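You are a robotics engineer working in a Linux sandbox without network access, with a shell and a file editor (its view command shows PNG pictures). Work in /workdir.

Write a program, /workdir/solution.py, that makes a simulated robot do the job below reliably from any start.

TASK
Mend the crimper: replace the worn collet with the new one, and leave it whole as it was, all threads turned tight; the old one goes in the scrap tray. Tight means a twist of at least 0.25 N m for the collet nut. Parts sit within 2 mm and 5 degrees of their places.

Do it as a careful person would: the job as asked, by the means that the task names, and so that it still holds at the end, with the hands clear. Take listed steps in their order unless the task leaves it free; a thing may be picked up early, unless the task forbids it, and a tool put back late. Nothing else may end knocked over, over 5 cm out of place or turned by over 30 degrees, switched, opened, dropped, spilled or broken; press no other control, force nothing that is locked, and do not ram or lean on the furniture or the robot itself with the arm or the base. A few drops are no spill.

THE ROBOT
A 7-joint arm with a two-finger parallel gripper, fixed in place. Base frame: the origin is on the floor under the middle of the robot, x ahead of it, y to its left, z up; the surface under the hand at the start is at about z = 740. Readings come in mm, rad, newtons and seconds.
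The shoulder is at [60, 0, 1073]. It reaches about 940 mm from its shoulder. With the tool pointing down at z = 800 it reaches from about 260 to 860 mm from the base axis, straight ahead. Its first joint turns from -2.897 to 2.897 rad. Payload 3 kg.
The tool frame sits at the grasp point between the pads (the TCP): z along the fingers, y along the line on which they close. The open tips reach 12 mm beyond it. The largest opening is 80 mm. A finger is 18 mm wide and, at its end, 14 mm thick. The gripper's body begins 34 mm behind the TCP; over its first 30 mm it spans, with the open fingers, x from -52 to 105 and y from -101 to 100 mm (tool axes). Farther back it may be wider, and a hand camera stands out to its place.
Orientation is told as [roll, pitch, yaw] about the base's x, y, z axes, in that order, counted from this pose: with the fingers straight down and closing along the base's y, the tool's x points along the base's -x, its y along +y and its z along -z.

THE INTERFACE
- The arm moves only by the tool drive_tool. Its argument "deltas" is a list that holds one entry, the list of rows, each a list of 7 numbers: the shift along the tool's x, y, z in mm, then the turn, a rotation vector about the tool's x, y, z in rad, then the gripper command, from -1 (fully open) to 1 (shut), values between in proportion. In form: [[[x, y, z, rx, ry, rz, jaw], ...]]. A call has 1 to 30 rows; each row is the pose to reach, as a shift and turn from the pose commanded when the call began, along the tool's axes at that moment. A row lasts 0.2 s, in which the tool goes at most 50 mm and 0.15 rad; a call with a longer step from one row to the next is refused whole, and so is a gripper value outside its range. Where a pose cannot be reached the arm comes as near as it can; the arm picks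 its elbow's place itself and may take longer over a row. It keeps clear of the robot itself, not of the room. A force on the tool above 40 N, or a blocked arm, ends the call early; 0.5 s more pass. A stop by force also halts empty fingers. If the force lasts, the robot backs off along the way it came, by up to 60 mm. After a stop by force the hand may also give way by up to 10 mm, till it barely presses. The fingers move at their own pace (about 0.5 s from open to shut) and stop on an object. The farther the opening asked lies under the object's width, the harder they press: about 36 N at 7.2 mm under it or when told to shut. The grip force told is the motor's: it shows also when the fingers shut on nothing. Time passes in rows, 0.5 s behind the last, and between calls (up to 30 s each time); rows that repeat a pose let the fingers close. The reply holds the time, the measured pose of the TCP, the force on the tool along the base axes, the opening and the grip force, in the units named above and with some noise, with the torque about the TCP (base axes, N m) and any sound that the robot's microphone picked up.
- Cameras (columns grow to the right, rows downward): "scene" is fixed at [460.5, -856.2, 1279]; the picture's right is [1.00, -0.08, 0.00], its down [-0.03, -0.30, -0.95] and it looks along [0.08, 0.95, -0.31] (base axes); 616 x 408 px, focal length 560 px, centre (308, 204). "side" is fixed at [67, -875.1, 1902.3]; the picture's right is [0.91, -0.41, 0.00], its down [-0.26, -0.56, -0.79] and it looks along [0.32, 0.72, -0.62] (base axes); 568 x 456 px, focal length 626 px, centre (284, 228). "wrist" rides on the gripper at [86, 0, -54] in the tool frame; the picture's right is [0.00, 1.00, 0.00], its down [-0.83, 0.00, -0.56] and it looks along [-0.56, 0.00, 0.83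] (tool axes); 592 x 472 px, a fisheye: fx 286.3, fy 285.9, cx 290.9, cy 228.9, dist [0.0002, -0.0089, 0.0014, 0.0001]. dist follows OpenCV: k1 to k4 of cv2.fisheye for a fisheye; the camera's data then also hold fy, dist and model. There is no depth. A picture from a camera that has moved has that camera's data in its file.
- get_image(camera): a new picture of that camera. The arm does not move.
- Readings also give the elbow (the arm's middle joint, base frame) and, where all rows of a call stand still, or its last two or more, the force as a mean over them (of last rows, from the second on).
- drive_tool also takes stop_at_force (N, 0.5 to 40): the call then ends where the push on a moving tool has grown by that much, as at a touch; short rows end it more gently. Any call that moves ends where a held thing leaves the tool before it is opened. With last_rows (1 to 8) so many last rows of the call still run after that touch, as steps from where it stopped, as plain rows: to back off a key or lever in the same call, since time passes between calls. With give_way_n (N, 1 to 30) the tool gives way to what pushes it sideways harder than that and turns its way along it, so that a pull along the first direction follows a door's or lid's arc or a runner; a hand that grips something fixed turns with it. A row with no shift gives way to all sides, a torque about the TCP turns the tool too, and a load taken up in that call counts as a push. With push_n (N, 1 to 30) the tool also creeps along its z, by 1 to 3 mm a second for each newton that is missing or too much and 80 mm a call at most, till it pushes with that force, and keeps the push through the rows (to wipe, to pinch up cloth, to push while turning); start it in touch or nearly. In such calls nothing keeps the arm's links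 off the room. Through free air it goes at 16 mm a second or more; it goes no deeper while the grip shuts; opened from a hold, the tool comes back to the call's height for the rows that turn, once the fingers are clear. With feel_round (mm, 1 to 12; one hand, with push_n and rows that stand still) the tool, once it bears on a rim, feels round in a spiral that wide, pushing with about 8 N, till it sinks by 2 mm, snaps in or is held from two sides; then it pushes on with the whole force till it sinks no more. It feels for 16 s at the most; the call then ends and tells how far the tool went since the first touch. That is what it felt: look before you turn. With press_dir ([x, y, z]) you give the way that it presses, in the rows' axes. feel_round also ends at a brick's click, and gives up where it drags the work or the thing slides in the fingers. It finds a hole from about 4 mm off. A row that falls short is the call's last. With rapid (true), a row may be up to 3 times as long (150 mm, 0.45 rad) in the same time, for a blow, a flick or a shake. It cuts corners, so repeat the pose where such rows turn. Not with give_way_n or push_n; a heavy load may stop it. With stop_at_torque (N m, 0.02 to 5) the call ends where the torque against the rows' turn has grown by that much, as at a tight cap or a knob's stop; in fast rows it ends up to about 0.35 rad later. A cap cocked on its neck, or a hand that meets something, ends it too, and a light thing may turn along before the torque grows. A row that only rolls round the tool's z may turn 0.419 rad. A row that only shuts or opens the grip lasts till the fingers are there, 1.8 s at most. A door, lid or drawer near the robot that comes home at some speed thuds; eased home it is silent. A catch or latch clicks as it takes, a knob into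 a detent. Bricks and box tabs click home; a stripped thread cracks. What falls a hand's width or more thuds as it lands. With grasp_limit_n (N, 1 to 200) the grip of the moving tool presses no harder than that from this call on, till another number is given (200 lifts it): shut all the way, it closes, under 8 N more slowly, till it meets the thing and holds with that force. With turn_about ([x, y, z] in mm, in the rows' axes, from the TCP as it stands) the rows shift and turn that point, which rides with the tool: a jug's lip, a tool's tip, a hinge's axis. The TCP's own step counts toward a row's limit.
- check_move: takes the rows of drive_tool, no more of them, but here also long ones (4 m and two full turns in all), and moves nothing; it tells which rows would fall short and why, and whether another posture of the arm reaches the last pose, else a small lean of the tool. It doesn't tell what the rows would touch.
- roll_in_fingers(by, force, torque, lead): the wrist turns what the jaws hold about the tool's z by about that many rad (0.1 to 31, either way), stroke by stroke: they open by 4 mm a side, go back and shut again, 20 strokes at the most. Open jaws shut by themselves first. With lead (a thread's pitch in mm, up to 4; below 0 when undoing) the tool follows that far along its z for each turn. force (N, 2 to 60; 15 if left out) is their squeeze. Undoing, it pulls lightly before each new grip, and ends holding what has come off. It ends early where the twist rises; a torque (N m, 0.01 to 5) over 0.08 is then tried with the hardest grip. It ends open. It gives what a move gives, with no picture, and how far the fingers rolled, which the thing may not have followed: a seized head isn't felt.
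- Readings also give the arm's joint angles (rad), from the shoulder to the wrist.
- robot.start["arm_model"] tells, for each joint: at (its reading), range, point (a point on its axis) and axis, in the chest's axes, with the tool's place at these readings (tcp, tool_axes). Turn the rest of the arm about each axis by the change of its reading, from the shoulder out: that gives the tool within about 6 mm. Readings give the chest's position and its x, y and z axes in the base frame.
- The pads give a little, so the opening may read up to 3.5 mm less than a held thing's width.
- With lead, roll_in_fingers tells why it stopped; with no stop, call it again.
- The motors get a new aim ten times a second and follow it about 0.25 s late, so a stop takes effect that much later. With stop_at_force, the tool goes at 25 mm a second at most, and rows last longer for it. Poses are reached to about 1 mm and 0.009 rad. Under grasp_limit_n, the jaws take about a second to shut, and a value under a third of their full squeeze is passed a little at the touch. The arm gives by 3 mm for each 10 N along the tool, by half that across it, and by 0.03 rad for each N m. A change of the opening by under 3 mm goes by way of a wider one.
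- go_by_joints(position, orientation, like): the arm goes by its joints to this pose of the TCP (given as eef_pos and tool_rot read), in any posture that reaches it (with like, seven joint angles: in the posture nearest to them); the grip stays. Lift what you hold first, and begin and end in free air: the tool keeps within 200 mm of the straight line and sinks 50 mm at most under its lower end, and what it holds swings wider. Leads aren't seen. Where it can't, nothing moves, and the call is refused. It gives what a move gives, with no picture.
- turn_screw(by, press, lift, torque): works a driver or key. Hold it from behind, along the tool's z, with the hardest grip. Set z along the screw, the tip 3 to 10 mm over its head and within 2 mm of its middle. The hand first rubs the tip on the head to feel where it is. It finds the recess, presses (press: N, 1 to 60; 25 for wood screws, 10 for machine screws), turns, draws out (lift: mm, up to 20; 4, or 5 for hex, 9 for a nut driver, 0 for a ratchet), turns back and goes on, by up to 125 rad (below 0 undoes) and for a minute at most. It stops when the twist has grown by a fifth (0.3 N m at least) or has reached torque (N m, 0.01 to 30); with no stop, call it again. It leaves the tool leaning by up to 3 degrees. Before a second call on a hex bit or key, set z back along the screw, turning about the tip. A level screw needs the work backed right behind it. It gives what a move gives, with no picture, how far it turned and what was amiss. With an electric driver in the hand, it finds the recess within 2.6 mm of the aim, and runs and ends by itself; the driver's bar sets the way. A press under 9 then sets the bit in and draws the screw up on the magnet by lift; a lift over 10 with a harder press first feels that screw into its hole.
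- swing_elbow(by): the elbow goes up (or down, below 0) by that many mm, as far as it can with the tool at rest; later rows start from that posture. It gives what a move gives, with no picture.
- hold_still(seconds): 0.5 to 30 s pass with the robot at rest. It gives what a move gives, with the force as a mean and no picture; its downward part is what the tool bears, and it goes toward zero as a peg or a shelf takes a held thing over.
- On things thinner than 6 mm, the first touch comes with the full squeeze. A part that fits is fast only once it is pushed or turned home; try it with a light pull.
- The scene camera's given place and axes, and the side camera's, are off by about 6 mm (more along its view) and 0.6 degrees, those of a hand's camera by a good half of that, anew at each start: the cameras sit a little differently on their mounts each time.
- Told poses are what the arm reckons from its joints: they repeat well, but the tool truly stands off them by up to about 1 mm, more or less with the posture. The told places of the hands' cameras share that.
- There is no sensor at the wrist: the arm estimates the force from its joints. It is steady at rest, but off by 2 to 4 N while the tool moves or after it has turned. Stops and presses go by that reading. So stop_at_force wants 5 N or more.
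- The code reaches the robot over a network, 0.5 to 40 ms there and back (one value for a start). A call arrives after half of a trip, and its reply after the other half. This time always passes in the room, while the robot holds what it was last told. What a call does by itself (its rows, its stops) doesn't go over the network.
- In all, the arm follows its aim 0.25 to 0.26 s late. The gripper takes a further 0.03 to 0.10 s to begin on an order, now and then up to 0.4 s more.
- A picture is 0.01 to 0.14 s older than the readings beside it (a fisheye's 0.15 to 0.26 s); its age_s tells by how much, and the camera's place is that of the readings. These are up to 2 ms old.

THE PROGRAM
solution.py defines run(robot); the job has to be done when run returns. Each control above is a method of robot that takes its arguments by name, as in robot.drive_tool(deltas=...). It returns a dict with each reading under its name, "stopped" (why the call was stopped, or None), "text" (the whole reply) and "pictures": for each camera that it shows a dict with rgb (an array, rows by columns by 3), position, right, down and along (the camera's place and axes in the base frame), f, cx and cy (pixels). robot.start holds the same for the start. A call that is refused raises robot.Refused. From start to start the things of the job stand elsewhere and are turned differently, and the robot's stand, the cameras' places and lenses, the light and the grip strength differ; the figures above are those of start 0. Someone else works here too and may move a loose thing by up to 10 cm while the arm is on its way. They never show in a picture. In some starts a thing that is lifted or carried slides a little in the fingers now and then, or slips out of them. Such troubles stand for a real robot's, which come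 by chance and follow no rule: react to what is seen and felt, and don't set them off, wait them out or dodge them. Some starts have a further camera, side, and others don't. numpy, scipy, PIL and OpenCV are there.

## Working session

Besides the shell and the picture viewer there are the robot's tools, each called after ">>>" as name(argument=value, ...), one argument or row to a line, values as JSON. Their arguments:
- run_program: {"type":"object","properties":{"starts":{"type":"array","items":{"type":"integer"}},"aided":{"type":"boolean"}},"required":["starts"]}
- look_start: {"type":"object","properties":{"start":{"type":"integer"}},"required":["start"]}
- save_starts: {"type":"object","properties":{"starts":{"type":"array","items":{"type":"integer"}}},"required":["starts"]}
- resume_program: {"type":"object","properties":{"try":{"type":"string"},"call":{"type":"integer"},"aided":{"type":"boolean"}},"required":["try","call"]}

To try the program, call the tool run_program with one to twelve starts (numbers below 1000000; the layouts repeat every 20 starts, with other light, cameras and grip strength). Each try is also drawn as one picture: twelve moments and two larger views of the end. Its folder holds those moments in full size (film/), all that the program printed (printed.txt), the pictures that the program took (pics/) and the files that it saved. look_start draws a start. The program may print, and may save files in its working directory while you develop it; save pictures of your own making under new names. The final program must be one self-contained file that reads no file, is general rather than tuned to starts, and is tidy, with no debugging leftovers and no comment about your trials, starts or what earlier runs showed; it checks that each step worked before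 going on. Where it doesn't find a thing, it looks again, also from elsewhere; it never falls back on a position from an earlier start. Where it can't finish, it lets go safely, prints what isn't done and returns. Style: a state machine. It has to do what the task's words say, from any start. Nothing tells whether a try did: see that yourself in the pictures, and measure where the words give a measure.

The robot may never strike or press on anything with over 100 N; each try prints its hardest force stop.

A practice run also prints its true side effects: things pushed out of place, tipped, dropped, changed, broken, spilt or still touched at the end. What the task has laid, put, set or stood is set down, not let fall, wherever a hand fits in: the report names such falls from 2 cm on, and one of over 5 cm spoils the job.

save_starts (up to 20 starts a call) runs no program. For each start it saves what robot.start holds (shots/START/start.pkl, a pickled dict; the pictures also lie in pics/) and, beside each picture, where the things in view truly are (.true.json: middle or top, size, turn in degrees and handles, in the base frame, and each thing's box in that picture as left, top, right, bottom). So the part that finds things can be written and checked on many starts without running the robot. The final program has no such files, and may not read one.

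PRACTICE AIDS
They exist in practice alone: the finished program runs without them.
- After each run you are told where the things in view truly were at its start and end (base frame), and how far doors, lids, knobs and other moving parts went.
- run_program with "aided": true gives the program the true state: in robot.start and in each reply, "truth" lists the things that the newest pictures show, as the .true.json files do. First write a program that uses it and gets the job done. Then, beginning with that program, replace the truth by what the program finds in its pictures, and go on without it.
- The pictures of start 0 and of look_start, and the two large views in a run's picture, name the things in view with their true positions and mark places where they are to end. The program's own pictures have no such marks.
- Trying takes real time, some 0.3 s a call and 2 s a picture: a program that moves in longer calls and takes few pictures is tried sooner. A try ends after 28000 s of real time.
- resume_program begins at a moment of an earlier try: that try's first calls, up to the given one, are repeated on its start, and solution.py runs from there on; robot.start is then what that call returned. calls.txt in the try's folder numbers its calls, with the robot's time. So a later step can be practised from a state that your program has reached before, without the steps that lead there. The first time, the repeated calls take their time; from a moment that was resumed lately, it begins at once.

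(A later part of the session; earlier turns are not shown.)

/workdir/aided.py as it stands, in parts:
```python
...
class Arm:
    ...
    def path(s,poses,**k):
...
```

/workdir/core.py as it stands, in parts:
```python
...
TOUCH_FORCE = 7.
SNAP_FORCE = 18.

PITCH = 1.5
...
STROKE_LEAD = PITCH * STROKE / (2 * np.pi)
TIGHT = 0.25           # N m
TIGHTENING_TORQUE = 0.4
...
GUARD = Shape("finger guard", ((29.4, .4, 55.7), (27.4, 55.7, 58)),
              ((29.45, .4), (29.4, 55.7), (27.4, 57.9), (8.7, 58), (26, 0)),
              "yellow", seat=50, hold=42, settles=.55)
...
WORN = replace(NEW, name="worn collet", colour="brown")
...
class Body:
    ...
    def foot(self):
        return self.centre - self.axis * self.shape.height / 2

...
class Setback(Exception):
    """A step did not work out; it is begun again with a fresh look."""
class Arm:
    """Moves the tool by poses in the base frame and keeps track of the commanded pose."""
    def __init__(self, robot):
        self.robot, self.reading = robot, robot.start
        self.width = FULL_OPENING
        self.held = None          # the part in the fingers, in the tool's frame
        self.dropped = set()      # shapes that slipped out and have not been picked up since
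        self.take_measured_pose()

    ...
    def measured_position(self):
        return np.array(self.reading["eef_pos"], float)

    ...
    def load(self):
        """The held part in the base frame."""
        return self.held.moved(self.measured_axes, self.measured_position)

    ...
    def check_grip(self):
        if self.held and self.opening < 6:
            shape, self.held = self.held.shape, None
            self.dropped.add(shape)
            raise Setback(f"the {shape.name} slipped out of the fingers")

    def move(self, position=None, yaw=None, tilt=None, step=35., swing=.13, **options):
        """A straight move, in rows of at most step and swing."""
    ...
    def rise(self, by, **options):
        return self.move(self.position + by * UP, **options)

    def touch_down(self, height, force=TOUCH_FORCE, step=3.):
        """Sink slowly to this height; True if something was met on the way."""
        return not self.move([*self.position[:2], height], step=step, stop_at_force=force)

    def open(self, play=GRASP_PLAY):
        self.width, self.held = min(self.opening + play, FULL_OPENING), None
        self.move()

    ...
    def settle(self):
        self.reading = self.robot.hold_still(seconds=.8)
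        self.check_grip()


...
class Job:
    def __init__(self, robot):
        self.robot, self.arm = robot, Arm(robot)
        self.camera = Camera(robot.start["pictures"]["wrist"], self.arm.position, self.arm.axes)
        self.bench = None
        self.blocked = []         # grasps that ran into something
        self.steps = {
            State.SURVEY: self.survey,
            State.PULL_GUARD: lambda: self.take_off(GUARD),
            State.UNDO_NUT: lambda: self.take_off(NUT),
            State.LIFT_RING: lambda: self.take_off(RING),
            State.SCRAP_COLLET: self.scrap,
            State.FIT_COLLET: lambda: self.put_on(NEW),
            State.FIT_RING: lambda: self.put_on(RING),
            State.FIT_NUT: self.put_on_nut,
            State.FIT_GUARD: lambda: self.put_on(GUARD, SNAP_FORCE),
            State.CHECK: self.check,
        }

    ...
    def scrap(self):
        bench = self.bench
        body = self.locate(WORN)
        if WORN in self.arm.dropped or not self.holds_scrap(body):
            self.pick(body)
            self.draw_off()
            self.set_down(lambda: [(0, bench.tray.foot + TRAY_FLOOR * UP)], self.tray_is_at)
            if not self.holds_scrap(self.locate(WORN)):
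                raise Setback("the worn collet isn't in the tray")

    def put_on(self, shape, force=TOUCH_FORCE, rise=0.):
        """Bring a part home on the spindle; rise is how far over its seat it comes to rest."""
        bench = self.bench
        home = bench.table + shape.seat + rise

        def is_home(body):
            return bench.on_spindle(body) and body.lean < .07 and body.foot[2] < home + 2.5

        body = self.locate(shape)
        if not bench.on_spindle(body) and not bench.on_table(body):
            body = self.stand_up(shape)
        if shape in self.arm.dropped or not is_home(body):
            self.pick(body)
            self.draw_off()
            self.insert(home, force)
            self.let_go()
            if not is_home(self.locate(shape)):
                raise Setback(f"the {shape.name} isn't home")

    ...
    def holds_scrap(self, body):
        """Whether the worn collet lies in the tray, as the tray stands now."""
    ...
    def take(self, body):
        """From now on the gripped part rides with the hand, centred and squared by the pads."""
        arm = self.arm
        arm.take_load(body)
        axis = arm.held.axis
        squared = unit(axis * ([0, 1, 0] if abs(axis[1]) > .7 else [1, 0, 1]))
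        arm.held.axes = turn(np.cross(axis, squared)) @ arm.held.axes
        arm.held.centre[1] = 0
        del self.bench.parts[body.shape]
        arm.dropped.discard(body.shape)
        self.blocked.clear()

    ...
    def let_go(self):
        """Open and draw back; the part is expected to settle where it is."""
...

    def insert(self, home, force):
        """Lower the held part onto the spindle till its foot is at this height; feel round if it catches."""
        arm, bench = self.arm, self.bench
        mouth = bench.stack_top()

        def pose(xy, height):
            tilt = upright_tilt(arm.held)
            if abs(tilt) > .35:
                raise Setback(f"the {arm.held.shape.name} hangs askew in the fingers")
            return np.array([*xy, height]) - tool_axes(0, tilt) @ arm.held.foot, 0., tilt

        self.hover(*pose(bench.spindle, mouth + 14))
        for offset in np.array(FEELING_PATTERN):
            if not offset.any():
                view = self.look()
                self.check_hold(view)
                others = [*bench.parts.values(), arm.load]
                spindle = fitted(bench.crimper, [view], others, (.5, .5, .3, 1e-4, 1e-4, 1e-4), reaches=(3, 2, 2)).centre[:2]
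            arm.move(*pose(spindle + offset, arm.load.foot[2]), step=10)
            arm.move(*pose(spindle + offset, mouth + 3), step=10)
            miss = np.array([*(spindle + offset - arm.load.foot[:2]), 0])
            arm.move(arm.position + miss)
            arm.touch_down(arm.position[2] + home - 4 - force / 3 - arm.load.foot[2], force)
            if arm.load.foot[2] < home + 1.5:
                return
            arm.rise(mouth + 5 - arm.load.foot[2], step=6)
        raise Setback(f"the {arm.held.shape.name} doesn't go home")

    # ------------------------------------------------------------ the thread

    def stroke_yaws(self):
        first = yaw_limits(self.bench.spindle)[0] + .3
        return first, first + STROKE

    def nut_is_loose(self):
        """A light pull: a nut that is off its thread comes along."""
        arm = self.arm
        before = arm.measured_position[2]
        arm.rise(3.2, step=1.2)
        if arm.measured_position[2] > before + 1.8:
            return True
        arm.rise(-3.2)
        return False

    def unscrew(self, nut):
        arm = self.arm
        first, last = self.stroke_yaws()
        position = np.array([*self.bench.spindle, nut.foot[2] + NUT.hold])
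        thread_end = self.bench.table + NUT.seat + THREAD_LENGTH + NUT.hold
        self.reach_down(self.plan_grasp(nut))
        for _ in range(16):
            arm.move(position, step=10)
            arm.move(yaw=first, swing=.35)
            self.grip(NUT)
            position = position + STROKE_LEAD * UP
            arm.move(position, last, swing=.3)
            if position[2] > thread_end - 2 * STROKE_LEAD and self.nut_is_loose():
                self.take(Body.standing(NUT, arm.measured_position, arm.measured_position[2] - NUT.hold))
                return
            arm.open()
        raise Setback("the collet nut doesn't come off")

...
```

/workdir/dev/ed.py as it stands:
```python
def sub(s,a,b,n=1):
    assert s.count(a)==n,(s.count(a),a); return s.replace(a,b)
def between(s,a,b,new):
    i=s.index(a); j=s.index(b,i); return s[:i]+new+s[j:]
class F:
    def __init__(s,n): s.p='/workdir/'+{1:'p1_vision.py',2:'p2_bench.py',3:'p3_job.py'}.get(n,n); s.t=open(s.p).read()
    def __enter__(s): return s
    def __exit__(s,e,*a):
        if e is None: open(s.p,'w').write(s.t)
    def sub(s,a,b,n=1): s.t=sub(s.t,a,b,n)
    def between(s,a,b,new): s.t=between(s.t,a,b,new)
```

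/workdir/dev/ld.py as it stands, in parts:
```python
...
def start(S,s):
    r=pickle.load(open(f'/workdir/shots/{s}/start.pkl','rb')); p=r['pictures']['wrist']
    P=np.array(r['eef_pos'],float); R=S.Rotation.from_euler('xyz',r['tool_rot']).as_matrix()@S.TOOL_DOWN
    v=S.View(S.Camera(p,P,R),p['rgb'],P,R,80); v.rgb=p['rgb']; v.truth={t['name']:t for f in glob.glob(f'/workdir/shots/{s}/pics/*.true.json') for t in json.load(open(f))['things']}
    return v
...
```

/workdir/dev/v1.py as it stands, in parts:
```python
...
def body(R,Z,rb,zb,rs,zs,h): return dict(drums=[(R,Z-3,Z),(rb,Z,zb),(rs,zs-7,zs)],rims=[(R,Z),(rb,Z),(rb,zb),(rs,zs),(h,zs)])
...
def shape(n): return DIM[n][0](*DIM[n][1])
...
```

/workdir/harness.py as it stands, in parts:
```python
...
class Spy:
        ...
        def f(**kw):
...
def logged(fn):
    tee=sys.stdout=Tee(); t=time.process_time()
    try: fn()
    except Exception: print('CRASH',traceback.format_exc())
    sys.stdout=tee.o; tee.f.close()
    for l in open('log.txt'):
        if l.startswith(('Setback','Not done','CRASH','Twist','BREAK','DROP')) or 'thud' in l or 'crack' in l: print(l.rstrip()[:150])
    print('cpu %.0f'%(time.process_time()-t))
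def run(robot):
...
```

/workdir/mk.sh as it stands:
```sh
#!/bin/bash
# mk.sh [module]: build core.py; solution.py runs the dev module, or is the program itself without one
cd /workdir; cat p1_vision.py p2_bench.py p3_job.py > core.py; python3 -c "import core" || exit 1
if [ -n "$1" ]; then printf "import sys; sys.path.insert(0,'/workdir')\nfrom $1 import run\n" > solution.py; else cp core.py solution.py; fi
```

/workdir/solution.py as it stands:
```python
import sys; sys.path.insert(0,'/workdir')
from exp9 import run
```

>>> resume_program(
  try="026_start11",
  call=406,
  aided=true,
)

```text
start 11: the program ran to its end; ended at 803 s after 53 calls; force stops 0; side effects: ch guard is still touched; picture: runs/027_start11/film.png
truly, at the start (base frame, mm): new collet middle [649.0, 114.0, 759.0], turned -52.0 degrees; collet nut middle [510.0, 220.0, 824.0], turned -90.0 degrees; finger guard middle [510.0, 220.0, 819.0], turned -90.0 degrees; scrap top [580.0, 375.0, 744.0], turned -90.0 degrees; scrap tray middle [580.0, 375.0, 755.0], turned -90.0 degrees
truly, at the end (base frame, mm): new collet middle [510.0, 220.0, 820.0], turned -98.0 degrees; collet nut middle [510.0, 220.0, 824.0], turned -139.0 degrees; finger guard middle [510.0, 219.0, 831.0], turned -90.0 degrees; worn collet middle [580.0, 376.0, 763.0], turned -90.0 degrees; scrap top [580.0, 375.0, 744.0], turned -90.0 degrees; scrap tray middle [580.0, 375.0, 755.0], turned -90.0 degrees; leaflet middle [786.0, 144.0, 873.0], turned -92.0 degrees; red plug middle [509.0, -68.0, 746.0], turned -90.0 degrees; red air hose middle [393.0, -110.0, 743.0]; red plug middle [509.0, -152.0, 746.0], turned -90.0 degrees
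F [-0.7, 2.3, -1.5] o 58.2  
+1.0 [510.3, 219.5, 840.2] F [-0.4, 1.5, -2.6] o 58.2  
+1.0 [510.2, 219.7, 841.2] F [-1.1, -0.3, -1.7] o 58.2  
+1.0 [510.2, 219.4, 841.8] F [-0.6, 0.1, -2.3] o 58.2  
+1.0 [510.0, 219.6, 842.8] F [0.6, 0.5, -2.7] o 58.2  
+1.0 [510.3, 219.4, 843.6] F [0.2, 1.6, -1.8] o 58.2  
+1.0 [509.6, 220.0, 845.2] F [-0.1, 0.9, -1.4] o 58.2  
-1.0 [509.8, 220.1, 844.0] F [-0.2, 0.6, -1.6] o 58.2  
-1.0 [509.7, 220.2, 843.0] F [-0.1, 1.0, -2.2] o 58.2  
-1.0 [509.5, 220.0, 841.6] F [-0.7, 1.1, -1.1] o 58.2  
-1.0 [509.5, 220.0, 841.6] F [-0.9, 0.7, -1.1] o 58.2  
-1.0 [509.8, 220.1, 840.4] F [-1.8, 0.2, -0.6] o 58.2  
-1.0 [509.6, 220.2, 839.2] F [-0.9, 1.3, -1.1] o 58.2  
-1.0 [509.8, 220.1, 838.3] F [-1.1, 2.0, -1.0] o 58.2  
-1.0 [509.9, 220.1, 836.8] F [-1.0, 1.2, -2.0] o 58.2  
-1.0 [509.6, 220.1, 836.1] F [0.4, 0.2, -1.6] o 58.2  
-1.0 [509.9, 220.1, 834.8] F [0.5, 0.5, -1.1] o 58.2  
-1.0 [509.8, 220.2, 834.2] F [-0.2, 1.1, -1.3] o 58.2  
-1.0 [510.0, 220.2, 832.9] F [-0.1, 1.1, -0.9] o 58.2  
-1.0 [510.4, 219.9, 831.3] F [2.1, 0.8, -2.3] o 58.2 snap 
-1.0 [510.4, 219.9, 831.3] F [-0.6, 1.2, 0.2] o 58.2  
-1.0 [510.4, 219.9, 831.3] F [-1.6, 0.6, 3.5] o 58.2  
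-1.0 [510.4, 219.9, 831.3] F [-2.6, 0.1, 6.0] o 58.2  
-1.0 [510.4, 219.9, 831.3] F [-3.1, 0.3, 9.0] o 58.2  
-1.0 [510.4, 219.9, 831.3] F [-3.9, -0.3, 11.6] o 58.2  
-1.0 [510.5, 219.9, 831.3] F [-4.5, -0.6, 14.0] o 58.2  
-1.0 [510.5, 219.9, 831.3] F [-5.7, -1.3, 16.9] o 58.2  
+1.0 [510.5, 219.9, 831.3] F [-5.0, -0.9, 14.1] o 58.2  
+1.0 [510.5, 219.9, 831.3] F [-4.3, -0.7, 10.9] o 58.2  
+1.0 [510.5, 219.9, 831.3] F [-3.5, -0.5, 8.0] o 58.2  
+1.0 [510.5, 219.9, 831.3] F [-2.3, -0.3, 4.7] o 58.2  
+1.0 [510.5, 219.9, 831.3] F [-1.6, 0.2, 2.1] o 58.2  
+1.0 [510.5, 219.9, 831.3] F [-0.5, 0.1, -0.8] o 58.2  
+1.0 [510.5, 219.9, 831.3] F [-0.5, -0.2, -3.8] o 58.2  
+1.0 [510.5, 219.9, 831.3] F [-0.2, -0.4, -7.2] o 58.2  
+1.0 [510.6, 219.9, 834.4] F [-0.7, 0.9, -1.8] o 58.2 pop 
+1.0 [510.4, 219.9, 835.1] F [-1.1, 0.3, -1.4] o 58.2  
+1.0 [510.6, 220.0, 835.9] F [-0.7, -0.1, -2.0] o 58.2  
+1.0 [510.6, 220.2, 837.1] F [-0.1, 0.1, -2.6] o 58.2  
+1.0 [510.5, 219.8, 837.7] F [-0.5, -0.2, -2.3] o 58.2  
+1.0 [510.5, 220.1, 838.7] F [-0.2, 0.6, -2.6] o 58.2  
+1.0 [510.0, 219.6, 839.9] F [-1.4, 0.6, -2.8] o 58.2  
+1.0 [510.0, 219.7, 840.8] F [-1.0, 2.0, -3.6] o 58.2  
+1.0 [510.0, 219.5, 842.4] F [-0.4, 0.1, -2.9] o 58.2  
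+1.0 [509.9, 219.3, 843.2] F [-0.2, 0.4, -3.7] o 58.2
```

```bash
cd /workdir && head -16 runs/027_start11/printed.txt | cut -c1-600
```

```text
start [510.4, 219.9, 831.3] F [-0.5, 3.1, -1.6] o 58.2  stopped in row 22: the force on the tool
time_s: 731.5
eef_pos: [510.4, 219.9, 831.3]
tool_rot: [0.0, 0.0, 0.0]
force: [-0.5, 3.1, -1.6]
wrist_torque: [-0.36, 0.1, 0.05]
opening: 58.2
grip_force: 36.1
joint angles: [1.538, 0.613, -1.014, 2.325, 0.899, 0.674, -0.161]
elbow: [137.1, 215.1, 1306.1]
joints allow a turn about the tool's z of: [2.443, -4.887]
chest position: [-0.1, -0.1, 1072.9]
chest axes: [[1.0, 0.0, 0.0], [0.0, 1.0, 0.0], [0.0, 0.0, 1.0]]
stopped in row 22: the force on the tool changed by as much as was asked; the commanded pose now lies on the row's line, as far along as the tool got
still [510.4, 219.9, 831.3] F [-0.2, 3.0, -1.8] o 58.2  
+1.0 [510.5, 220.1, 832.4] F [-0.9, 2.4, -1.3] o 58.2  
```

```bash
cd /workdir && sed -n 15,26p runs/027_start11/printed.txt | cut -c1-200; grep -rn -i "snap" exp*.py lib.py aided.py | head; grep -l "snap" runs/0{0,1}*/printed.txt | head; grep -h -B4 -A3 "snap" $(grep -l "snap" runs/0{0,1}*/printed.txt | head -2) | cut -c1-200 | head -40
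```

```text
still [510.4, 219.9, 831.3] F [-0.2, 3.0, -1.8] o 58.2  
+1.0 [510.5, 220.1, 832.4] F [-0.9, 2.4, -1.3] o 58.2  
+1.0 [510.1, 219.7, 832.7] F [0.8, 2.2, -1.9] o 58.2  
+1.0 [509.9, 219.5, 833.8] F [0.2, 2.3, -2.5] o 58.2  
+1.0 [510.1, 219.7, 834.6] F [-1.2, 2.1, -2.4] o 58.2  
+1.0 [510.3, 219.6, 835.8] F [-1.4, 1.3, -2.6] o 58.2  
+1.0 [510.5, 219.6, 836.9] F [-1.4, 2.2, -2.5] o 58.2  
+1.0 [510.2, 219.5, 837.5] F [-0.7, 2.3, -1.5] o 58.2  
+1.0 [510.2, 219.6, 839.3] F [-0.7, 2.3, -1.5] o 58.2  
+1.0 [510.3, 219.5, 840.2] F [-0.4, 1.5, -2.6] o 58.2  
+1.0 [510.2, 219.7, 841.2] F [-1.1, -0.3, -1.7] o 58.2  
+1.0 [510.2, 219.4, 841.8] F [-0.6, 0.1, -2.3] o 58.2  
runs/008_start3/printed.txt
runs/018_start1/printed.txt
go t 373.3 p [480.5, 418.1, 899.2] r [0.003, 0.003, 0.002] F [1.6, -0.4, -1.8] T [0.08, -0.01, 0.01] o 58.2 g 28.6 stop None pics []
go t 375.0 p [610.0, 319.5, 900.1] r [-0.003, -0.002, -0.005] F [-0.1, 2.6, -3.1] T [-0.37, -0.22, 0.03] o 58.2 g 28.3 stop None pics []
go t 376.0 p [609.9, 320.2, 895.4] r [0.002, 0.002, 0.004] F [0.1, -0.5, -0.4] T [-0.03, -0.15, 0.07] o 58.2 g 28.2 stop None pics []
go t 381.2 p [609.8, 320.3, 832.3] r [-0.002, 0.0, 0.003] F [1.2, 3.3, 1.3] T [-0.32, 0.14, -0.12] o 58.2 g 28.6 stop stopped in row 24: the force on the tool changed by as much as was asked; the comm
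snap
[('collet nut', [493.0, 197.0, 756.0], -53.0, 180, [740.0, 773.0]), ('finger guard', [610.0, 320.0, 819.0], -90.0, 0, [790.0, 848.0])]
go t 383.4 p [609.8, 320.3, 832.3] r [-0.002, 0.0, 0.003] F [-5.0, -2.0, 11.8] T [-0.14, 0.03, 0.0] o 58.2 g 28.2 stop None pics []
None
--
Done: screw the collet nut on and tighten it
  #37 locate finger guard [364.57 269.16 768.66] lean 0.00 0.84 err [-0.43  0.16 -0.34] true tilt 0
    take [ 0.47  0.   12.24] [-0.01  0.   -1.  ] o 58.2 yaw -0.00 tilt 0.00
  #38 hold [ 0.51  0.05 12.35] -0.008 0.84 err [-0.67 -0.23 -0.25] true tilt 0
    ! snap stopped in row 17: the force on the tool changed by as much as was asked; the commanded po [510.3, 269.8, 831.2] o 58.2 t 537.1
    touch True foot [509.95 269.98 789.85] lean 0.00 yaw 0.00 tilt -0.01 t 537.1
  #39 locate finger guard [509.92 269.86 818.19] lean 0.00 0.83 err [-0.08 -0.14 -0.81] true tilt 0
Done: fit the finger guard
```

```bash
cd /workdir && cat > exp9.py <<'EOF'
import sys; sys.path.insert(0,'/workdir')
import numpy as np, core as S
def run(robot):
    out=open('log.txt','w')
    def st(r,tag): print(tag,r['eef_pos'],'F',r['force'],r.get('heard') or '',(r['stopped'] or '')[:18],file=out,flush=True)
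    r=robot.start; st(r,'start')
    def mv(dz,**k):
        r=robot.drive_tool(deltas=[[[0,0,-dz,0,0,0,1]]*4],**k); st(r,'%+.1f'%dz); return r
    for i in range(5): mv(-1.)
    for i in range(10): r=mv(1.)
    robot.start.update(r); arm=S.Arm(robot); arm.width=0.
    P=np.array([510.4,219.9,831.3])
    for step in (3,1):
      for off in ((0,0),(0,0),(0,0),(.8,0),(-.8,0),(0,.8),(0,-.8)):
        arm.move(P+[*off,14],0,0,step=4); h0=arm.reading.get('heard')
        t=arm.touch_down(P[2]-10,18,step=step); r=arm.reading
        print('step',step,off,'before',h0,'->',r['eef_pos'],r['force'],r.get('heard'),file=out,flush=True)
        arm.rise(12,step=3); print('     pull',arm.reading.get('heard'),file=out,flush=True)
EOF
./mk.sh exp9
```

```text
(no output)
```

>>> resume_program(
  try="026_start11",
  call=406,
  aided=true,
)

```text
start 11: the program ran to its end; ended at 840 s after 57 calls; force stops 0; side effects: ch guard is still touched; picture: runs/028_start11/film.png
truly, at the start (base frame, mm): new collet middle [649.0, 114.0, 759.0], turned -52.0 degrees; collet nut middle [510.0, 220.0, 824.0], turned -90.0 degrees; finger guard middle [510.0, 220.0, 819.0], turned -90.0 degrees; scrap top [580.0, 375.0, 744.0], turned -90.0 degrees; scrap tray middle [580.0, 375.0, 755.0], turned -90.0 degrees
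truly, at the end (base frame, mm): collet nut middle [510.0, 220.0, 824.0], turned -139.0 degrees; finger guard middle [510.0, 219.0, 830.0], turned -90.0 degrees; worn collet middle [580.0, 376.0, 763.0], turned -90.0 degrees; scrap top [580.0, 375.0, 744.0], turned -90.0 degrees; scrap tray middle [580.0, 375.0, 755.0], turned -90.0 degrees; leaflet middle [786.0, 144.0, 873.0], turned -92.0 degrees; red plug middle [509.0, -68.0, 746.0], turned -90.0 degrees; red air hose middle [393.0, -110.0, 743.0]; red plug middle [509.0, -152.0, 746.0], turned -90.0 degrees; green plug middle [509.0, -208.0, 746.0], turned -90.0 degrees
```

```bash
cd /workdir && cat $(ls -d runs/* | tail -1)/log.txt
```

```text
start [510.4, 219.9, 831.3] F [-0.5, 3.1, -1.6]  stopped in row 22:
-1.0 [510.4, 219.8, 831.4] F [-0.8, 2.3, 2.1] snap 
-1.0 [510.4, 219.8, 831.4] F [-1.7, 2.4, 4.6]  
-1.0 [510.4, 219.8, 831.4] F [-2.0, 1.8, 7.1]  
-1.0 [510.5, 219.8, 831.4] F [-3.2, 1.7, 9.7]  
-1.0 [510.5, 219.8, 831.4] F [-4.7, 1.8, 12.6]  
+1.0 [510.5, 219.8, 831.4] F [-4.1, 1.4, 9.7]  
+1.0 [510.5, 219.8, 831.4] F [-3.5, 2.2, 6.7]  
+1.0 [510.5, 219.8, 831.4] F [-2.3, 2.3, 4.1]  
+1.0 [510.5, 219.8, 831.4] F [-1.9, 2.3, 1.9]  
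+1.0 [510.5, 219.8, 831.4] F [-1.0, 2.2, -1.8]  
+1.0 [510.5, 219.8, 831.4] F [-0.8, 1.2, -4.4]  
+1.0 [510.5, 219.8, 831.4] F [-0.3, 1.1, -8.0]  
+1.0 [509.9, 220.0, 834.2] F [0.6, 1.2, -1.8] pop 
+1.0 [510.3, 219.7, 835.0] F [0.1, 1.2, -2.4]  
+1.0 [510.1, 219.7, 835.9] F [0.6, 1.1, -2.8]  
step 3 (0, 0) before None -> [510.5, 219.9, 831.4] [0.0, 1.7, 1.6] None
     pull None
step 3 (0, 0) before None -> [510.4, 219.8, 831.5] [1.8, 2.1, 0.4] snap
     pull pop
step 3 (0, 0) before None -> [510.5, 220.1, 831.3] [0.4, 0.1, 3.3] None
     pull None
step 3 (0.8, 0) before None -> [510.6, 219.9, 831.4] [0.6, 2.0, 1.9] snap
     pull pop
step 3 (-0.8, 0) before None -> [510.3, 219.8, 831.6] [-0.1, 3.4, 1.3] snap
     pull pop
step 3 (0, 0.8) before None -> [510.5, 220.3, 831.6] [1.4, 0.8, 3.9] None
     pull None
step 3 (0, -0.8) before None -> [510.4, 220.0, 831.6] [-0.7, 1.8, 2.8] None
     pull None
step 1 (0, 0) before None -> [510.4, 219.9, 831.7] [-0.9, 0.7, 1.5] snap
     pull pop
step 1 (0, 0) before None -> [510.4, 219.8, 831.7] [-1.0, 1.9, -0.1] snap
     pull pop
step 1 (0, 0) before None -> [510.4, 219.8, 831.8] [0.7, -0.1, 2.5] snap
     pull pop
step 1 (0.8, 0) before None -> [510.4, 219.9, 831.8] [-0.4, -0.8, 1.9] snap
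     pull pop
step 1 (-0.8, 0) before None -> [510.2, 219.7, 831.7] [1.2, 0.2, -0.7] snap
     pull pop
step 1 (0, 0.8) before None -> [510.5, 219.9, 831.8] [1.4, -1.1, 2.2] snap
     pull pop
step 1 (0, -0.8) before None -> [510.3, 219.8, 831.9] [-0.4, 1.7, 0.9] snap
     pull pop
```

```bash
cd /workdir && cat > /tmp/e3.py <<'EOF'
import sys; sys.path.insert(0,'/workdir/dev')
from ed import F
with F(1) as f:
    f.sub('''SNAP_FORCE = 18.
''','')
with F(2) as f:
    f.sub('''        self.dropped = set()      # shapes that slipped out and have not been picked up since
''','')
    f.sub('''        if self.held and self.opening < 6:
            shape, self.held = self.held.shape, None
            self.dropped.add(shape)
            raise Setback(f"the {shape.name} slipped out of the fingers")''','''        if self.held and (self.opening < 6 or "left the tool" in (self.reading["stopped"] or "")):
            name, self.held = self.held.shape.name, None
            raise Setback(f"the {name} slipped out of the fingers")''')
    f.sub('''    def open(self, play''','''    def follows_pull(self, by):
        """Pull lightly, by way of the arm's give: True if the gripped thing comes along."""
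        before = self.measured_position[2]
        self.rise(by, step=1.2)
        follows = self.measured_position[2] > before + by / 2
        if not follows:
            self.rise(-by)
        return follows

    def open(self, play''')
with F(3) as f:
    f.sub('''        self.blocked = []         # grasps that ran into something
''','''        self.blocked = []         # grasps that ran into something
        self.placed = set()       # shapes that the hand itself has put where they belong
''')
    f.sub('self.put_on(GUARD, SNAP_FORCE)','self.put_on(GUARD)',2)
    f.sub('''        if WORN in self.arm.dropped or not self.holds_scrap(body):''','''        if WORN not in self.placed or not self.holds_scrap(body):''')
    f.sub('''self.tray_is_at)
            if not self.holds''','''self.tray_is_at)
            self.placed.add(WORN)
            if not self.holds''')
    f.sub('def put_on(self, shape, force=TOUCH_FORCE, rise=0.):','def put_on(self, shape, rise=0.):')
    f.sub('''        if shape in self.arm.dropped or not is_home(body):''','''        if shape not in self.placed or not is_home(body):''')
    f.sub('''            self.insert(home, force)
            self.let_go()
''','''            self.insert(home)
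            if shape is GUARD:
                self.latch()
            self.let_go()
            self.placed.add(shape)
''')
    f.sub('''        arm.dropped.discard(body.shape)
''','''        self.placed.discard(body.shape)
''')
    f.sub('def insert(self, home, force):','def insert(self, home):')
    f.sub('''            arm.touch_down(arm.position[2] + home - 4 - force / 3 - arm.load.foot[2], force)
            if arm.load.foot[2] < home + 1.5:
                return
''','''            arm.touch_down(arm.position[2] + home - 7 - arm.load.foot[2])
            # The tips of a tilted hand can land on the spindle just before the part is down.
            if arm.load.foot[2] < home + 1.5 + 6 * abs(arm.tilt):
                return
''')
    f.sub('''    # ------------------------------------------------------------ the thread
''','''    def latch(self):
        """Press the held guard into its catch till a light pull no longer lifts it."""
        arm = self.arm
        for depth in (4, 6, 8):
            arm.rise(-depth, step=1)
            arm.settle()
            arm.rise(arm.measured_position[2] - arm.position[2], step=2)
            if not arm.follows_pull(1.6):
                return
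        raise Setback("the finger guard doesn't latch")

    # ------------------------------------------------------------ the thread
''')
    f.between('    def nut_is_loose(self):','    def unscrew','')
    f.sub('self.nut_is_loose()','arm.follows_pull(NUT_PULL)',2)
with F(1) as f:
    f.sub('''TIGHT = 0.25 ''','''NUT_PULL = 3.2         # lift that tries whether the nut is on its thread
TIGHT = 0.25 ''')
with F('harness.py') as f:
    f.sub("or 'thud' in l or 'crack' in l","or 'crack' in l")
    f.sub('''    print('cpu %.0f'%(time.process_time()-t))''','''    print('sounds',[l.split()[1] for l in open('log.txt') if l.startswith('    ! ') and l.split()[1] in('pop','snap','thud')],'cpu %.0f'%(time.process_time()-t))''')
EOF
python3 /tmp/e3.py && ./mk.sh droptest && echo '{"seed":1,"max":3,"p":{"finger guard":0.4,"collet nut":0.4,"thrust ring":0.4,"new collet":0.6,"worn collet":0.6}}' > drop.json
```

```text
(no output)
```

>>> run_program(
  starts=[0,1,4,6,7,9,10,12],
  aided=true,
)

```text
start 0: the program ran to its end; ended at 640 s after 371 calls; force stops 1, the hardest at 40 N; side effects: none; picture: runs/029_start0/film.png
truly, at the start (base frame, mm): new collet middle [517.0, 241.0, 759.0], turned 42.0 degrees; collet nut middle [610.0, 320.0, 824.0], turned -90.0 degrees; finger guard middle [610.0, 320.0, 819.0], turned -90.0 degrees; scrap top [643.0, 145.0, 744.0], turned 95.0 degrees; scrap tray middle [643.0, 145.0, 755.0], turned 95.0 degrees
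truly, at the end (base frame, mm): new collet middle [610.0, 320.0, 820.0], turned 42.0 degrees; collet nut middle [610.0, 320.0, 824.0], turned -138.0 degrees; finger guard middle [610.0, 320.0, 819.0], turned -90.0 degrees; worn collet middle [643.0, 145.0, 754.0], turned 134.0 degrees; scrap top [643.0, 145.0, 744.0], turned 95.0 degrees; scrap tray middle [643.0, 145.0, 755.0], turned 95.0 degrees; red plug middle [609.0, 32.0, 746.0], turned -90.0 degrees; leaflet middle [870.0, 232.0, 873.0], turned -80.0 degrees; red air hose middle [493.0, -10.0, 743.0]
DROP thrust ring [471.  456.7 867.4]
Setback (take off the thrust ring): the thrust ring slipped out of the fingers
DROP worn collet [626.6 232.9 855.8]
Setback (put the worn collet in the scrap tray): the worn collet slipped out of the fingers
Twist on the collet nut: 0.25 N m
Twist on the collet nut: 0.49 N m
sounds ['pop', 'thud', 'snap'] cpu 21

start 1: the program ran to its end; ended at 560 s after 331 calls; force stops 0; side effects: none; picture: runs/029_start1/film.png
truly, at the start (base frame, mm): new collet middle [549.0, 162.0, 759.0], turned -130.0 degrees; collet nut middle [510.0, 270.0, 824.0], turned -90.0 degrees; finger guard middle [510.0, 270.0, 819.0], turned -90.0 degrees; worn collet middle [510.0, 270.0, 820.0], turned -90.0 degrees; scrap top [580.0, 425.0, 744.0], turned -90.0 degrees
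truly, at the end (base frame, mm): new collet middle [510.0, 270.0, 820.0], turned -108.0 degrees; collet nut middle [510.0, 270.0, 824.0], turned -139.0 degrees; finger guard middle [510.0, 270.0, 819.0], turned -90.0 degrees; worn collet middle [581.0, 425.0, 763.0], turned -90.0 degrees; scrap top [580.0, 425.0, 744.0], turned -90.0 degrees; scrap tray middle [580.0, 425.0, 755.0], turned -90.0 degrees; red plug middle [509.0, -18.0, 746.0], turned -90.0 degrees; red air hose middle [393.0, -60.0, 743.0]; leaflet middle [806.0, 194.0, 873.0], turned -90.0 degrees; red plug middle [509.0, -102.0, 746.0], turned -90.0 degrees
DROP thrust ring [489.2 247.7 866.6]
Setback (fit the thrust ring): the thrust ring slipped out of the fingers
Twist on the collet nut: 0.46 N m
sounds ['pop', 'thud', 'snap'] cpu 19

start 4: the program ran to its end; ended at 258 s after 181 calls; force stops 5, the hardest at 40 N; side effects: none; picture: runs/029_start4/film.png
truly, at the start (base frame, mm): new collet middle [496.0, 69.0, 759.0], turned -113.0 degrees; collet nut middle [510.0, 170.0, 824.0], turned -90.0 degrees; finger guard middle [510.0, 170.0, 819.0], turned -90.0 degrees; scrap top [580.0, 325.0, 744.0], turned -90.0 degrees
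truly, at the end (base frame, mm): new collet middle [496.0, 69.0, 759.0], turned -113.0 degrees; thrust ring middle [510.0, 170.0, 831.0], turned -90.0 degrees; collet nut middle [510.0, 170.0, 830.0], turned 178.0 degrees; finger guard middle [365.0, 169.0, 769.0], turned -90.0 degrees; worn collet middle [510.0, 170.0, 820.0], turned -90.0 degrees; scrap top [580.0, 325.0, 744.0], turned -90.0 degrees; scrap tray middle [580.0, 325.0, 755.0], turned -90.0 degrees; leaflet middle [787.0, 99.0, 873.0], turned -93.0 degrees; red plug middle [509.0, -118.0, 746.0], turned -90.0 degrees; red air hose middle [393.0, -160.0, 743.0]; red plug middle [509.0, -202.0, 746.0], turned -90.0 degrees
DROP collet nut [501.8 160.2 873.2]
Setback (take off the collet nut): the collet nut slipped out of the fingers
Setback (take off the collet nut): the arm was stopped in row 3: the force on the tool passed its limit at 40 N (the readings are from after the stop)
Setback (take off the collet nut): the arm was stopped in row 3: the force on the tool passed its limit at 40 N (the readings are from after the stop)
Setback (take off the collet nut): the arm was stopped in row 4: the force on the tool passed its limit at 40 N (the readings are from after the stop)
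Setback (take off the collet nut): the arm was stopped in row 5: the force on the tool passed its limit at 40 N (the readings are from after the stop)
Setback (take off the collet nut): the arm was stopped in row 5: the force on the tool passed its limit at 40 N (the readings are from after the stop)
Not done: take off the collet nut; take off the thrust ring; put the worn collet in the scrap tray; fit the new collet; fit the thrust ring; screw the
sounds ['pop'] cpu 14

start 6: the program ran to its end; ended at 350 s after 259 calls; force stops 0; side effects: none; picture: runs/029_start6/film.png
truly, at the start (base frame, mm): new collet middle [363.0, 389.0, 759.0], turned -66.0 degrees; collet nut middle [510.0, 320.0, 824.0], turned -90.0 degrees; finger guard middle [510.0, 320.0, 819.0], turned -90.0 degrees; scrap top [580.0, 475.0, 744.0], turned -90.0 degrees; scrap tray middle [580.0, 475.0, 755.0], turned -90.0 degrees
truly, at the end (base frame, mm): new collet middle [327.0, 182.0, 750.0], turned -52.0 degrees; thrust ring middle [381.0, 307.0, 746.0], turned -86.0 degrees; collet nut middle [344.0, 469.0, 756.0], turned 156.0 degrees; finger guard middle [515.0, 172.0, 769.0], turned -90.0 degrees; worn collet middle [581.0, 476.0, 763.0], turned -90.0 degrees; scrap top [580.0, 475.0, 744.0], turned -90.0 degrees; red plug middle [509.0, 32.0, 746.0], turned -90.0 degrees; red air hose middle [393.0, -10.0, 743.0]; red plug middle [509.0, -52.0, 746.0], turned -90.0 degrees; scrap tray middle [580.0, 475.0, 755.0], turned -90.0 degrees; green plug middle [509.0, -108.0, 746.0], turned -90.0 degrees; green air hose middle [393.0, -150.0, 743.0]; leaflet middle [799.0, 329.0, 873.0], turned -88.0 degrees
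DROP collet nut [436.6 308.3 873.3]
Setback (take off the collet nut): the collet nut slipped out of the fingers
Setback (fit the new collet): the new collet slipped out of the fingers
DROP new collet [401.5 223.7 820.2]
Setback (fit the new collet): the new collet slipped out of the fingers
Setback (fit the new collet): a pose was out of reach
Setback (fit the new collet): a pose was out of reach
Setback (fit the new collet): a pose was out of reach
Setback (fit the new collet): a pose was out of reach
Not done: fit the new collet; fit the thrust ring; screw the collet nut on and tighten it; fit the finger guard; check the finished job
sounds ['pop'] cpu 25

start 7: the program ran to its end; ended at 130 s after 112 calls; force stops 1, the hardest at 40 N; side effects: none; picture: runs/029_start7/film.png
truly, at the start (base frame, mm): new collet middle [503.0, 168.0, 759.0], turned 97.0 degrees; collet nut middle [460.0, 370.0, 824.0], turned -90.0 degrees; finger guard middle [460.0, 370.0, 819.0], turned -90.0 degrees; worn collet middle [460.0, 370.0, 820.0], turned -90.0 degrees; scrap top [530.0, 525.0, 744.0], turned -90.0 degrees; scrap tray middle [530.0, 525.0, 755.0], turned -90.0 degrees; leaflet middle [710.0, 314.0, 873.0], turned -91.0 degrees; red plug middle [459.0, 82.0, 746.0], turned -90.0 degrees
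truly, at the end (base frame, mm): new collet middle [503.0, 168.0, 759.0], turned 97.0 degrees; collet nut middle [460.0, 370.0, 824.0], turned -90.0 degrees; finger guard middle [333.0, 369.0, 769.0], turned -92.0 degrees; worn collet middle [460.0, 370.0, 820.0], turned -90.0 degrees; scrap top [530.0, 525.0, 744.0], turned -90.0 degrees; scrap tray middle [530.0, 525.0, 755.0], turned -90.0 degrees; red plug middle [459.0, 82.0, 746.0], turned -90.0 degrees; red air hose middle [343.0, 40.0, 743.0]; leaflet middle [710.0, 314.0, 873.0], turned -91.0 degrees; red plug middle [459.0, -2.0, 746.0], turned -90.0 degrees
Setback (take off the finger guard): the part didn't touch down where the table should be
Setback (free the hand): the arm was stopped in row 4: the force on the tool passed its limit at 40 N (the readings are from after the stop); the comm
Setback (free the hand): the part didn't touch down where the table should be
Setback (free the hand): the part didn't touch down where the table should be
Setback (free the hand): the part didn't touch down where the table should be
Setback (free the hand): the part didn't touch down where the table should be
Not done: take off the finger guard; take off the collet nut; take off the thrust ring; put the worn collet in the scrap tray; fit the new collet; fit
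Setback (give up): the part didn't touch down where the table should be
sounds ['pop'] cpu 16

start 9: the program ran to its end; ended at 444 s after 305 calls; force stops 0; side effects: ch collet worn was dropped, not set down; picture: runs/029_start9/film.png
truly, at the start (base frame, mm): new collet middle [681.0, 278.0, 759.0], turned 56.0 degrees; collet nut middle [610.0, 370.0, 824.0], turned -90.0 degrees; finger guard middle [610.0, 370.0, 819.0], turned -90.0 degrees; scrap top [680.0, 525.0, 744.0], turned -90.0 degrees; red plug middle [609.0, -2.0, 746.0], turned -90.0 degrees; green plug middle [609.0, -58.0, 746.0], turned -90.0 degrees; red air hose middle [493.0, 40.0, 743.0]; green air hose middle [493.0, -100.0, 743.0]; red plug middle [609.0, 82.0, 746.0], turned -90.0 degrees; green plug middle [609.0, -142.0, 746.0], turned -90.0 degrees
truly, at the end (base frame, mm): new collet middle [681.0, 278.0, 759.0], turned 56.0 degrees; thrust ring middle [487.0, 456.0, 746.0], turned -90.0 degrees; collet nut middle [474.0, 369.0, 756.0], turned 78.0 degrees; finger guard middle [557.0, 225.0, 769.0], turned -120.0 degrees; worn collet middle [601.0, 476.0, 750.0], turned 6.0 degrees; scrap top [684.0, 549.0, 744.0], turned -100.0 degrees; scrap tray middle [684.0, 549.0, 755.0], turned -100.0 degrees; lever arch binder middle [866.0, 837.0, 1000.0], turned -90.0 degrees; leaflet middle [866.0, 272.0, 873.0], turned -88.0 degrees; lever arch binder middle [874.0, 938.0, 1000.0], turned -90.0 degrees
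DROP finger guard [494.3 368.5 896.2]
Setback (take off the finger guard): the finger guard slipped out of the fingers
DROP worn collet [676.9 520.8 856.5]
Setback (put the worn collet in the scrap tray): the worn collet slipped out of the fingers
Setback (put the worn collet in the scrap tray): a pose was out of reach
Setback (put the worn collet in the scrap tray): a pose was out of reach
Setback (put the worn collet in the scrap tray): a pose was out of reach
Setback (put the worn collet in the scrap tray): a pose was out of reach
Setback (put the worn collet in the scrap tray): a pose was out of reach
Not done: put the worn collet in the scrap tray; fit the new collet; fit the thrust ring; screw the collet nut on and tighten it; fit the finger guard
sounds ['pop'] cpu 36

start 10: the program ran to its end; ended at 350 s after 210 calls; force stops 2, the hardest at 61 N; side effects: ah chart was pushed out of place; picture: runs/029_start10/film.png
truly, at the start (base frame, mm): new collet middle [562.0, 57.0, 759.0], turned 16.0 degrees; collet nut middle [560.0, 220.0, 824.0], turned -90.0 degrees; finger guard middle [560.0, 220.0, 819.0], turned -90.0 degrees; scrap top [630.0, 375.0, 744.0], turned -90.0 degrees; red plug middle [559.0, -68.0, 746.0], turned -90.0 degrees; red air hose middle [443.0, -110.0, 743.0]; red plug middle [559.0, -152.0, 746.0], turned -90.0 degrees; green plug middle [559.0, -208.0, 746.0], turned -90.0 degrees
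truly, at the end (base frame, mm): new collet middle [562.0, 57.0, 759.0], turned 16.0 degrees; thrust ring middle [560.0, 220.0, 831.0], turned -90.0 degrees; collet nut middle [495.0, 110.0, 756.0], turned 105.0 degrees; finger guard middle [415.0, 219.0, 769.0], turned -90.0 degrees; worn collet middle [560.0, 220.0, 820.0], turned -90.0 degrees; scrap top [630.0, 375.0, 744.0], turned -90.0 degrees; hose chart middle [894.0, -400.0, 873.0], turned -101.0 degrees; red plug middle [559.0, -152.0, 746.0], turned -90.0 degrees; green plug middle [559.0, -208.0, 746.0], turned -90.0 degrees; red plug middle [559.0, -68.0, 746.0], turned -90.0 degrees; leaflet middle [883.0, 210.0, 873.0], turned -75.0 degrees; green plug middle [559.0, -292.0, 746.0], turned -90.0 degrees; red air hose middle [443.0, -110.0, 743.0]
DROP collet nut [480.2  83.6 873.3]
Setback (take off the collet nut): the collet nut slipped out of the fingers
Setback (take off the collet nut): the arm was stopped in row 24: the force on the tool passed its limit at 61 N (the readings are from after the stop
Setback (take off the collet nut): a pose was out of reach
Setback (take off the collet nut): a pose was out of reach
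Setback (take off the collet nut): a pose was out of reach
Setback (take off the collet nut): a pose was out of reach
Not done: take off the collet nut; take off the thrust ring; put the worn collet in the scrap tray; fit the new collet; fit the thrust ring; screw the
sounds ['pop', 'thud'] cpu 32

start 12: the program ran to its end; ended at 760 s after 491 calls; force stops 0; side effects: none; picture: runs/029_start12/film.png
truly, at the start (base frame, mm): new collet middle [697.0, 66.0, 759.0], turned 153.0 degrees; collet nut middle [610.0, 270.0, 824.0], turned -90.0 degrees; finger guard middle [610.0, 270.0, 819.0], turned -90.0 degrees; scrap top [680.0, 425.0, 744.0], turned -90.0 degrees; red air hose middle [493.0, -60.0, 743.0]; red plug middle [609.0, -18.0, 746.0], turned -90.0 degrees; red plug middle [609.0, -102.0, 746.0], turned -90.0 degrees; green plug middle [609.0, -158.0, 746.0], turned -90.0 degrees; green air hose middle [493.0, -200.0, 743.0]
truly, at the end (base frame, mm): new collet middle [610.0, 270.0, 820.0], turned -102.0 degrees; collet nut middle [610.0, 270.0, 824.0], turned -131.0 degrees; finger guard middle [610.0, 270.0, 819.0], turned -90.0 degrees; worn collet middle [679.0, 425.0, 763.0], turned -90.0 degrees; scrap top [680.0, 425.0, 744.0], turned -90.0 degrees; scrap tray middle [680.0, 425.0, 755.0], turned -90.0 degrees; red plug middle [609.0, -18.0, 746.0], turned -90.0 degrees; red air hose middle [493.0, -60.0, 743.0]; leaflet middle [903.0, 268.0, 873.0], turned -82.0 degrees
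DROP finger guard [465.3 267.5 896.5]
Setback (take off the finger guard): the finger guard slipped out of the fingers
Setback (take off the thrust ring): the thrust ring slipped out of the fingers
Setback (fit the new collet): the new collet slipped out of the fingers
DROP new collet [428.7 349.7 838.5]
Setback (fit the new collet): the new collet slipped out of the fingers
Setback (fit the new collet): the new collet slipped out of the fingers
Twist on the collet nut: 0.37 N m
sounds ['pop', 'thud', 'snap'] cpu 40
```

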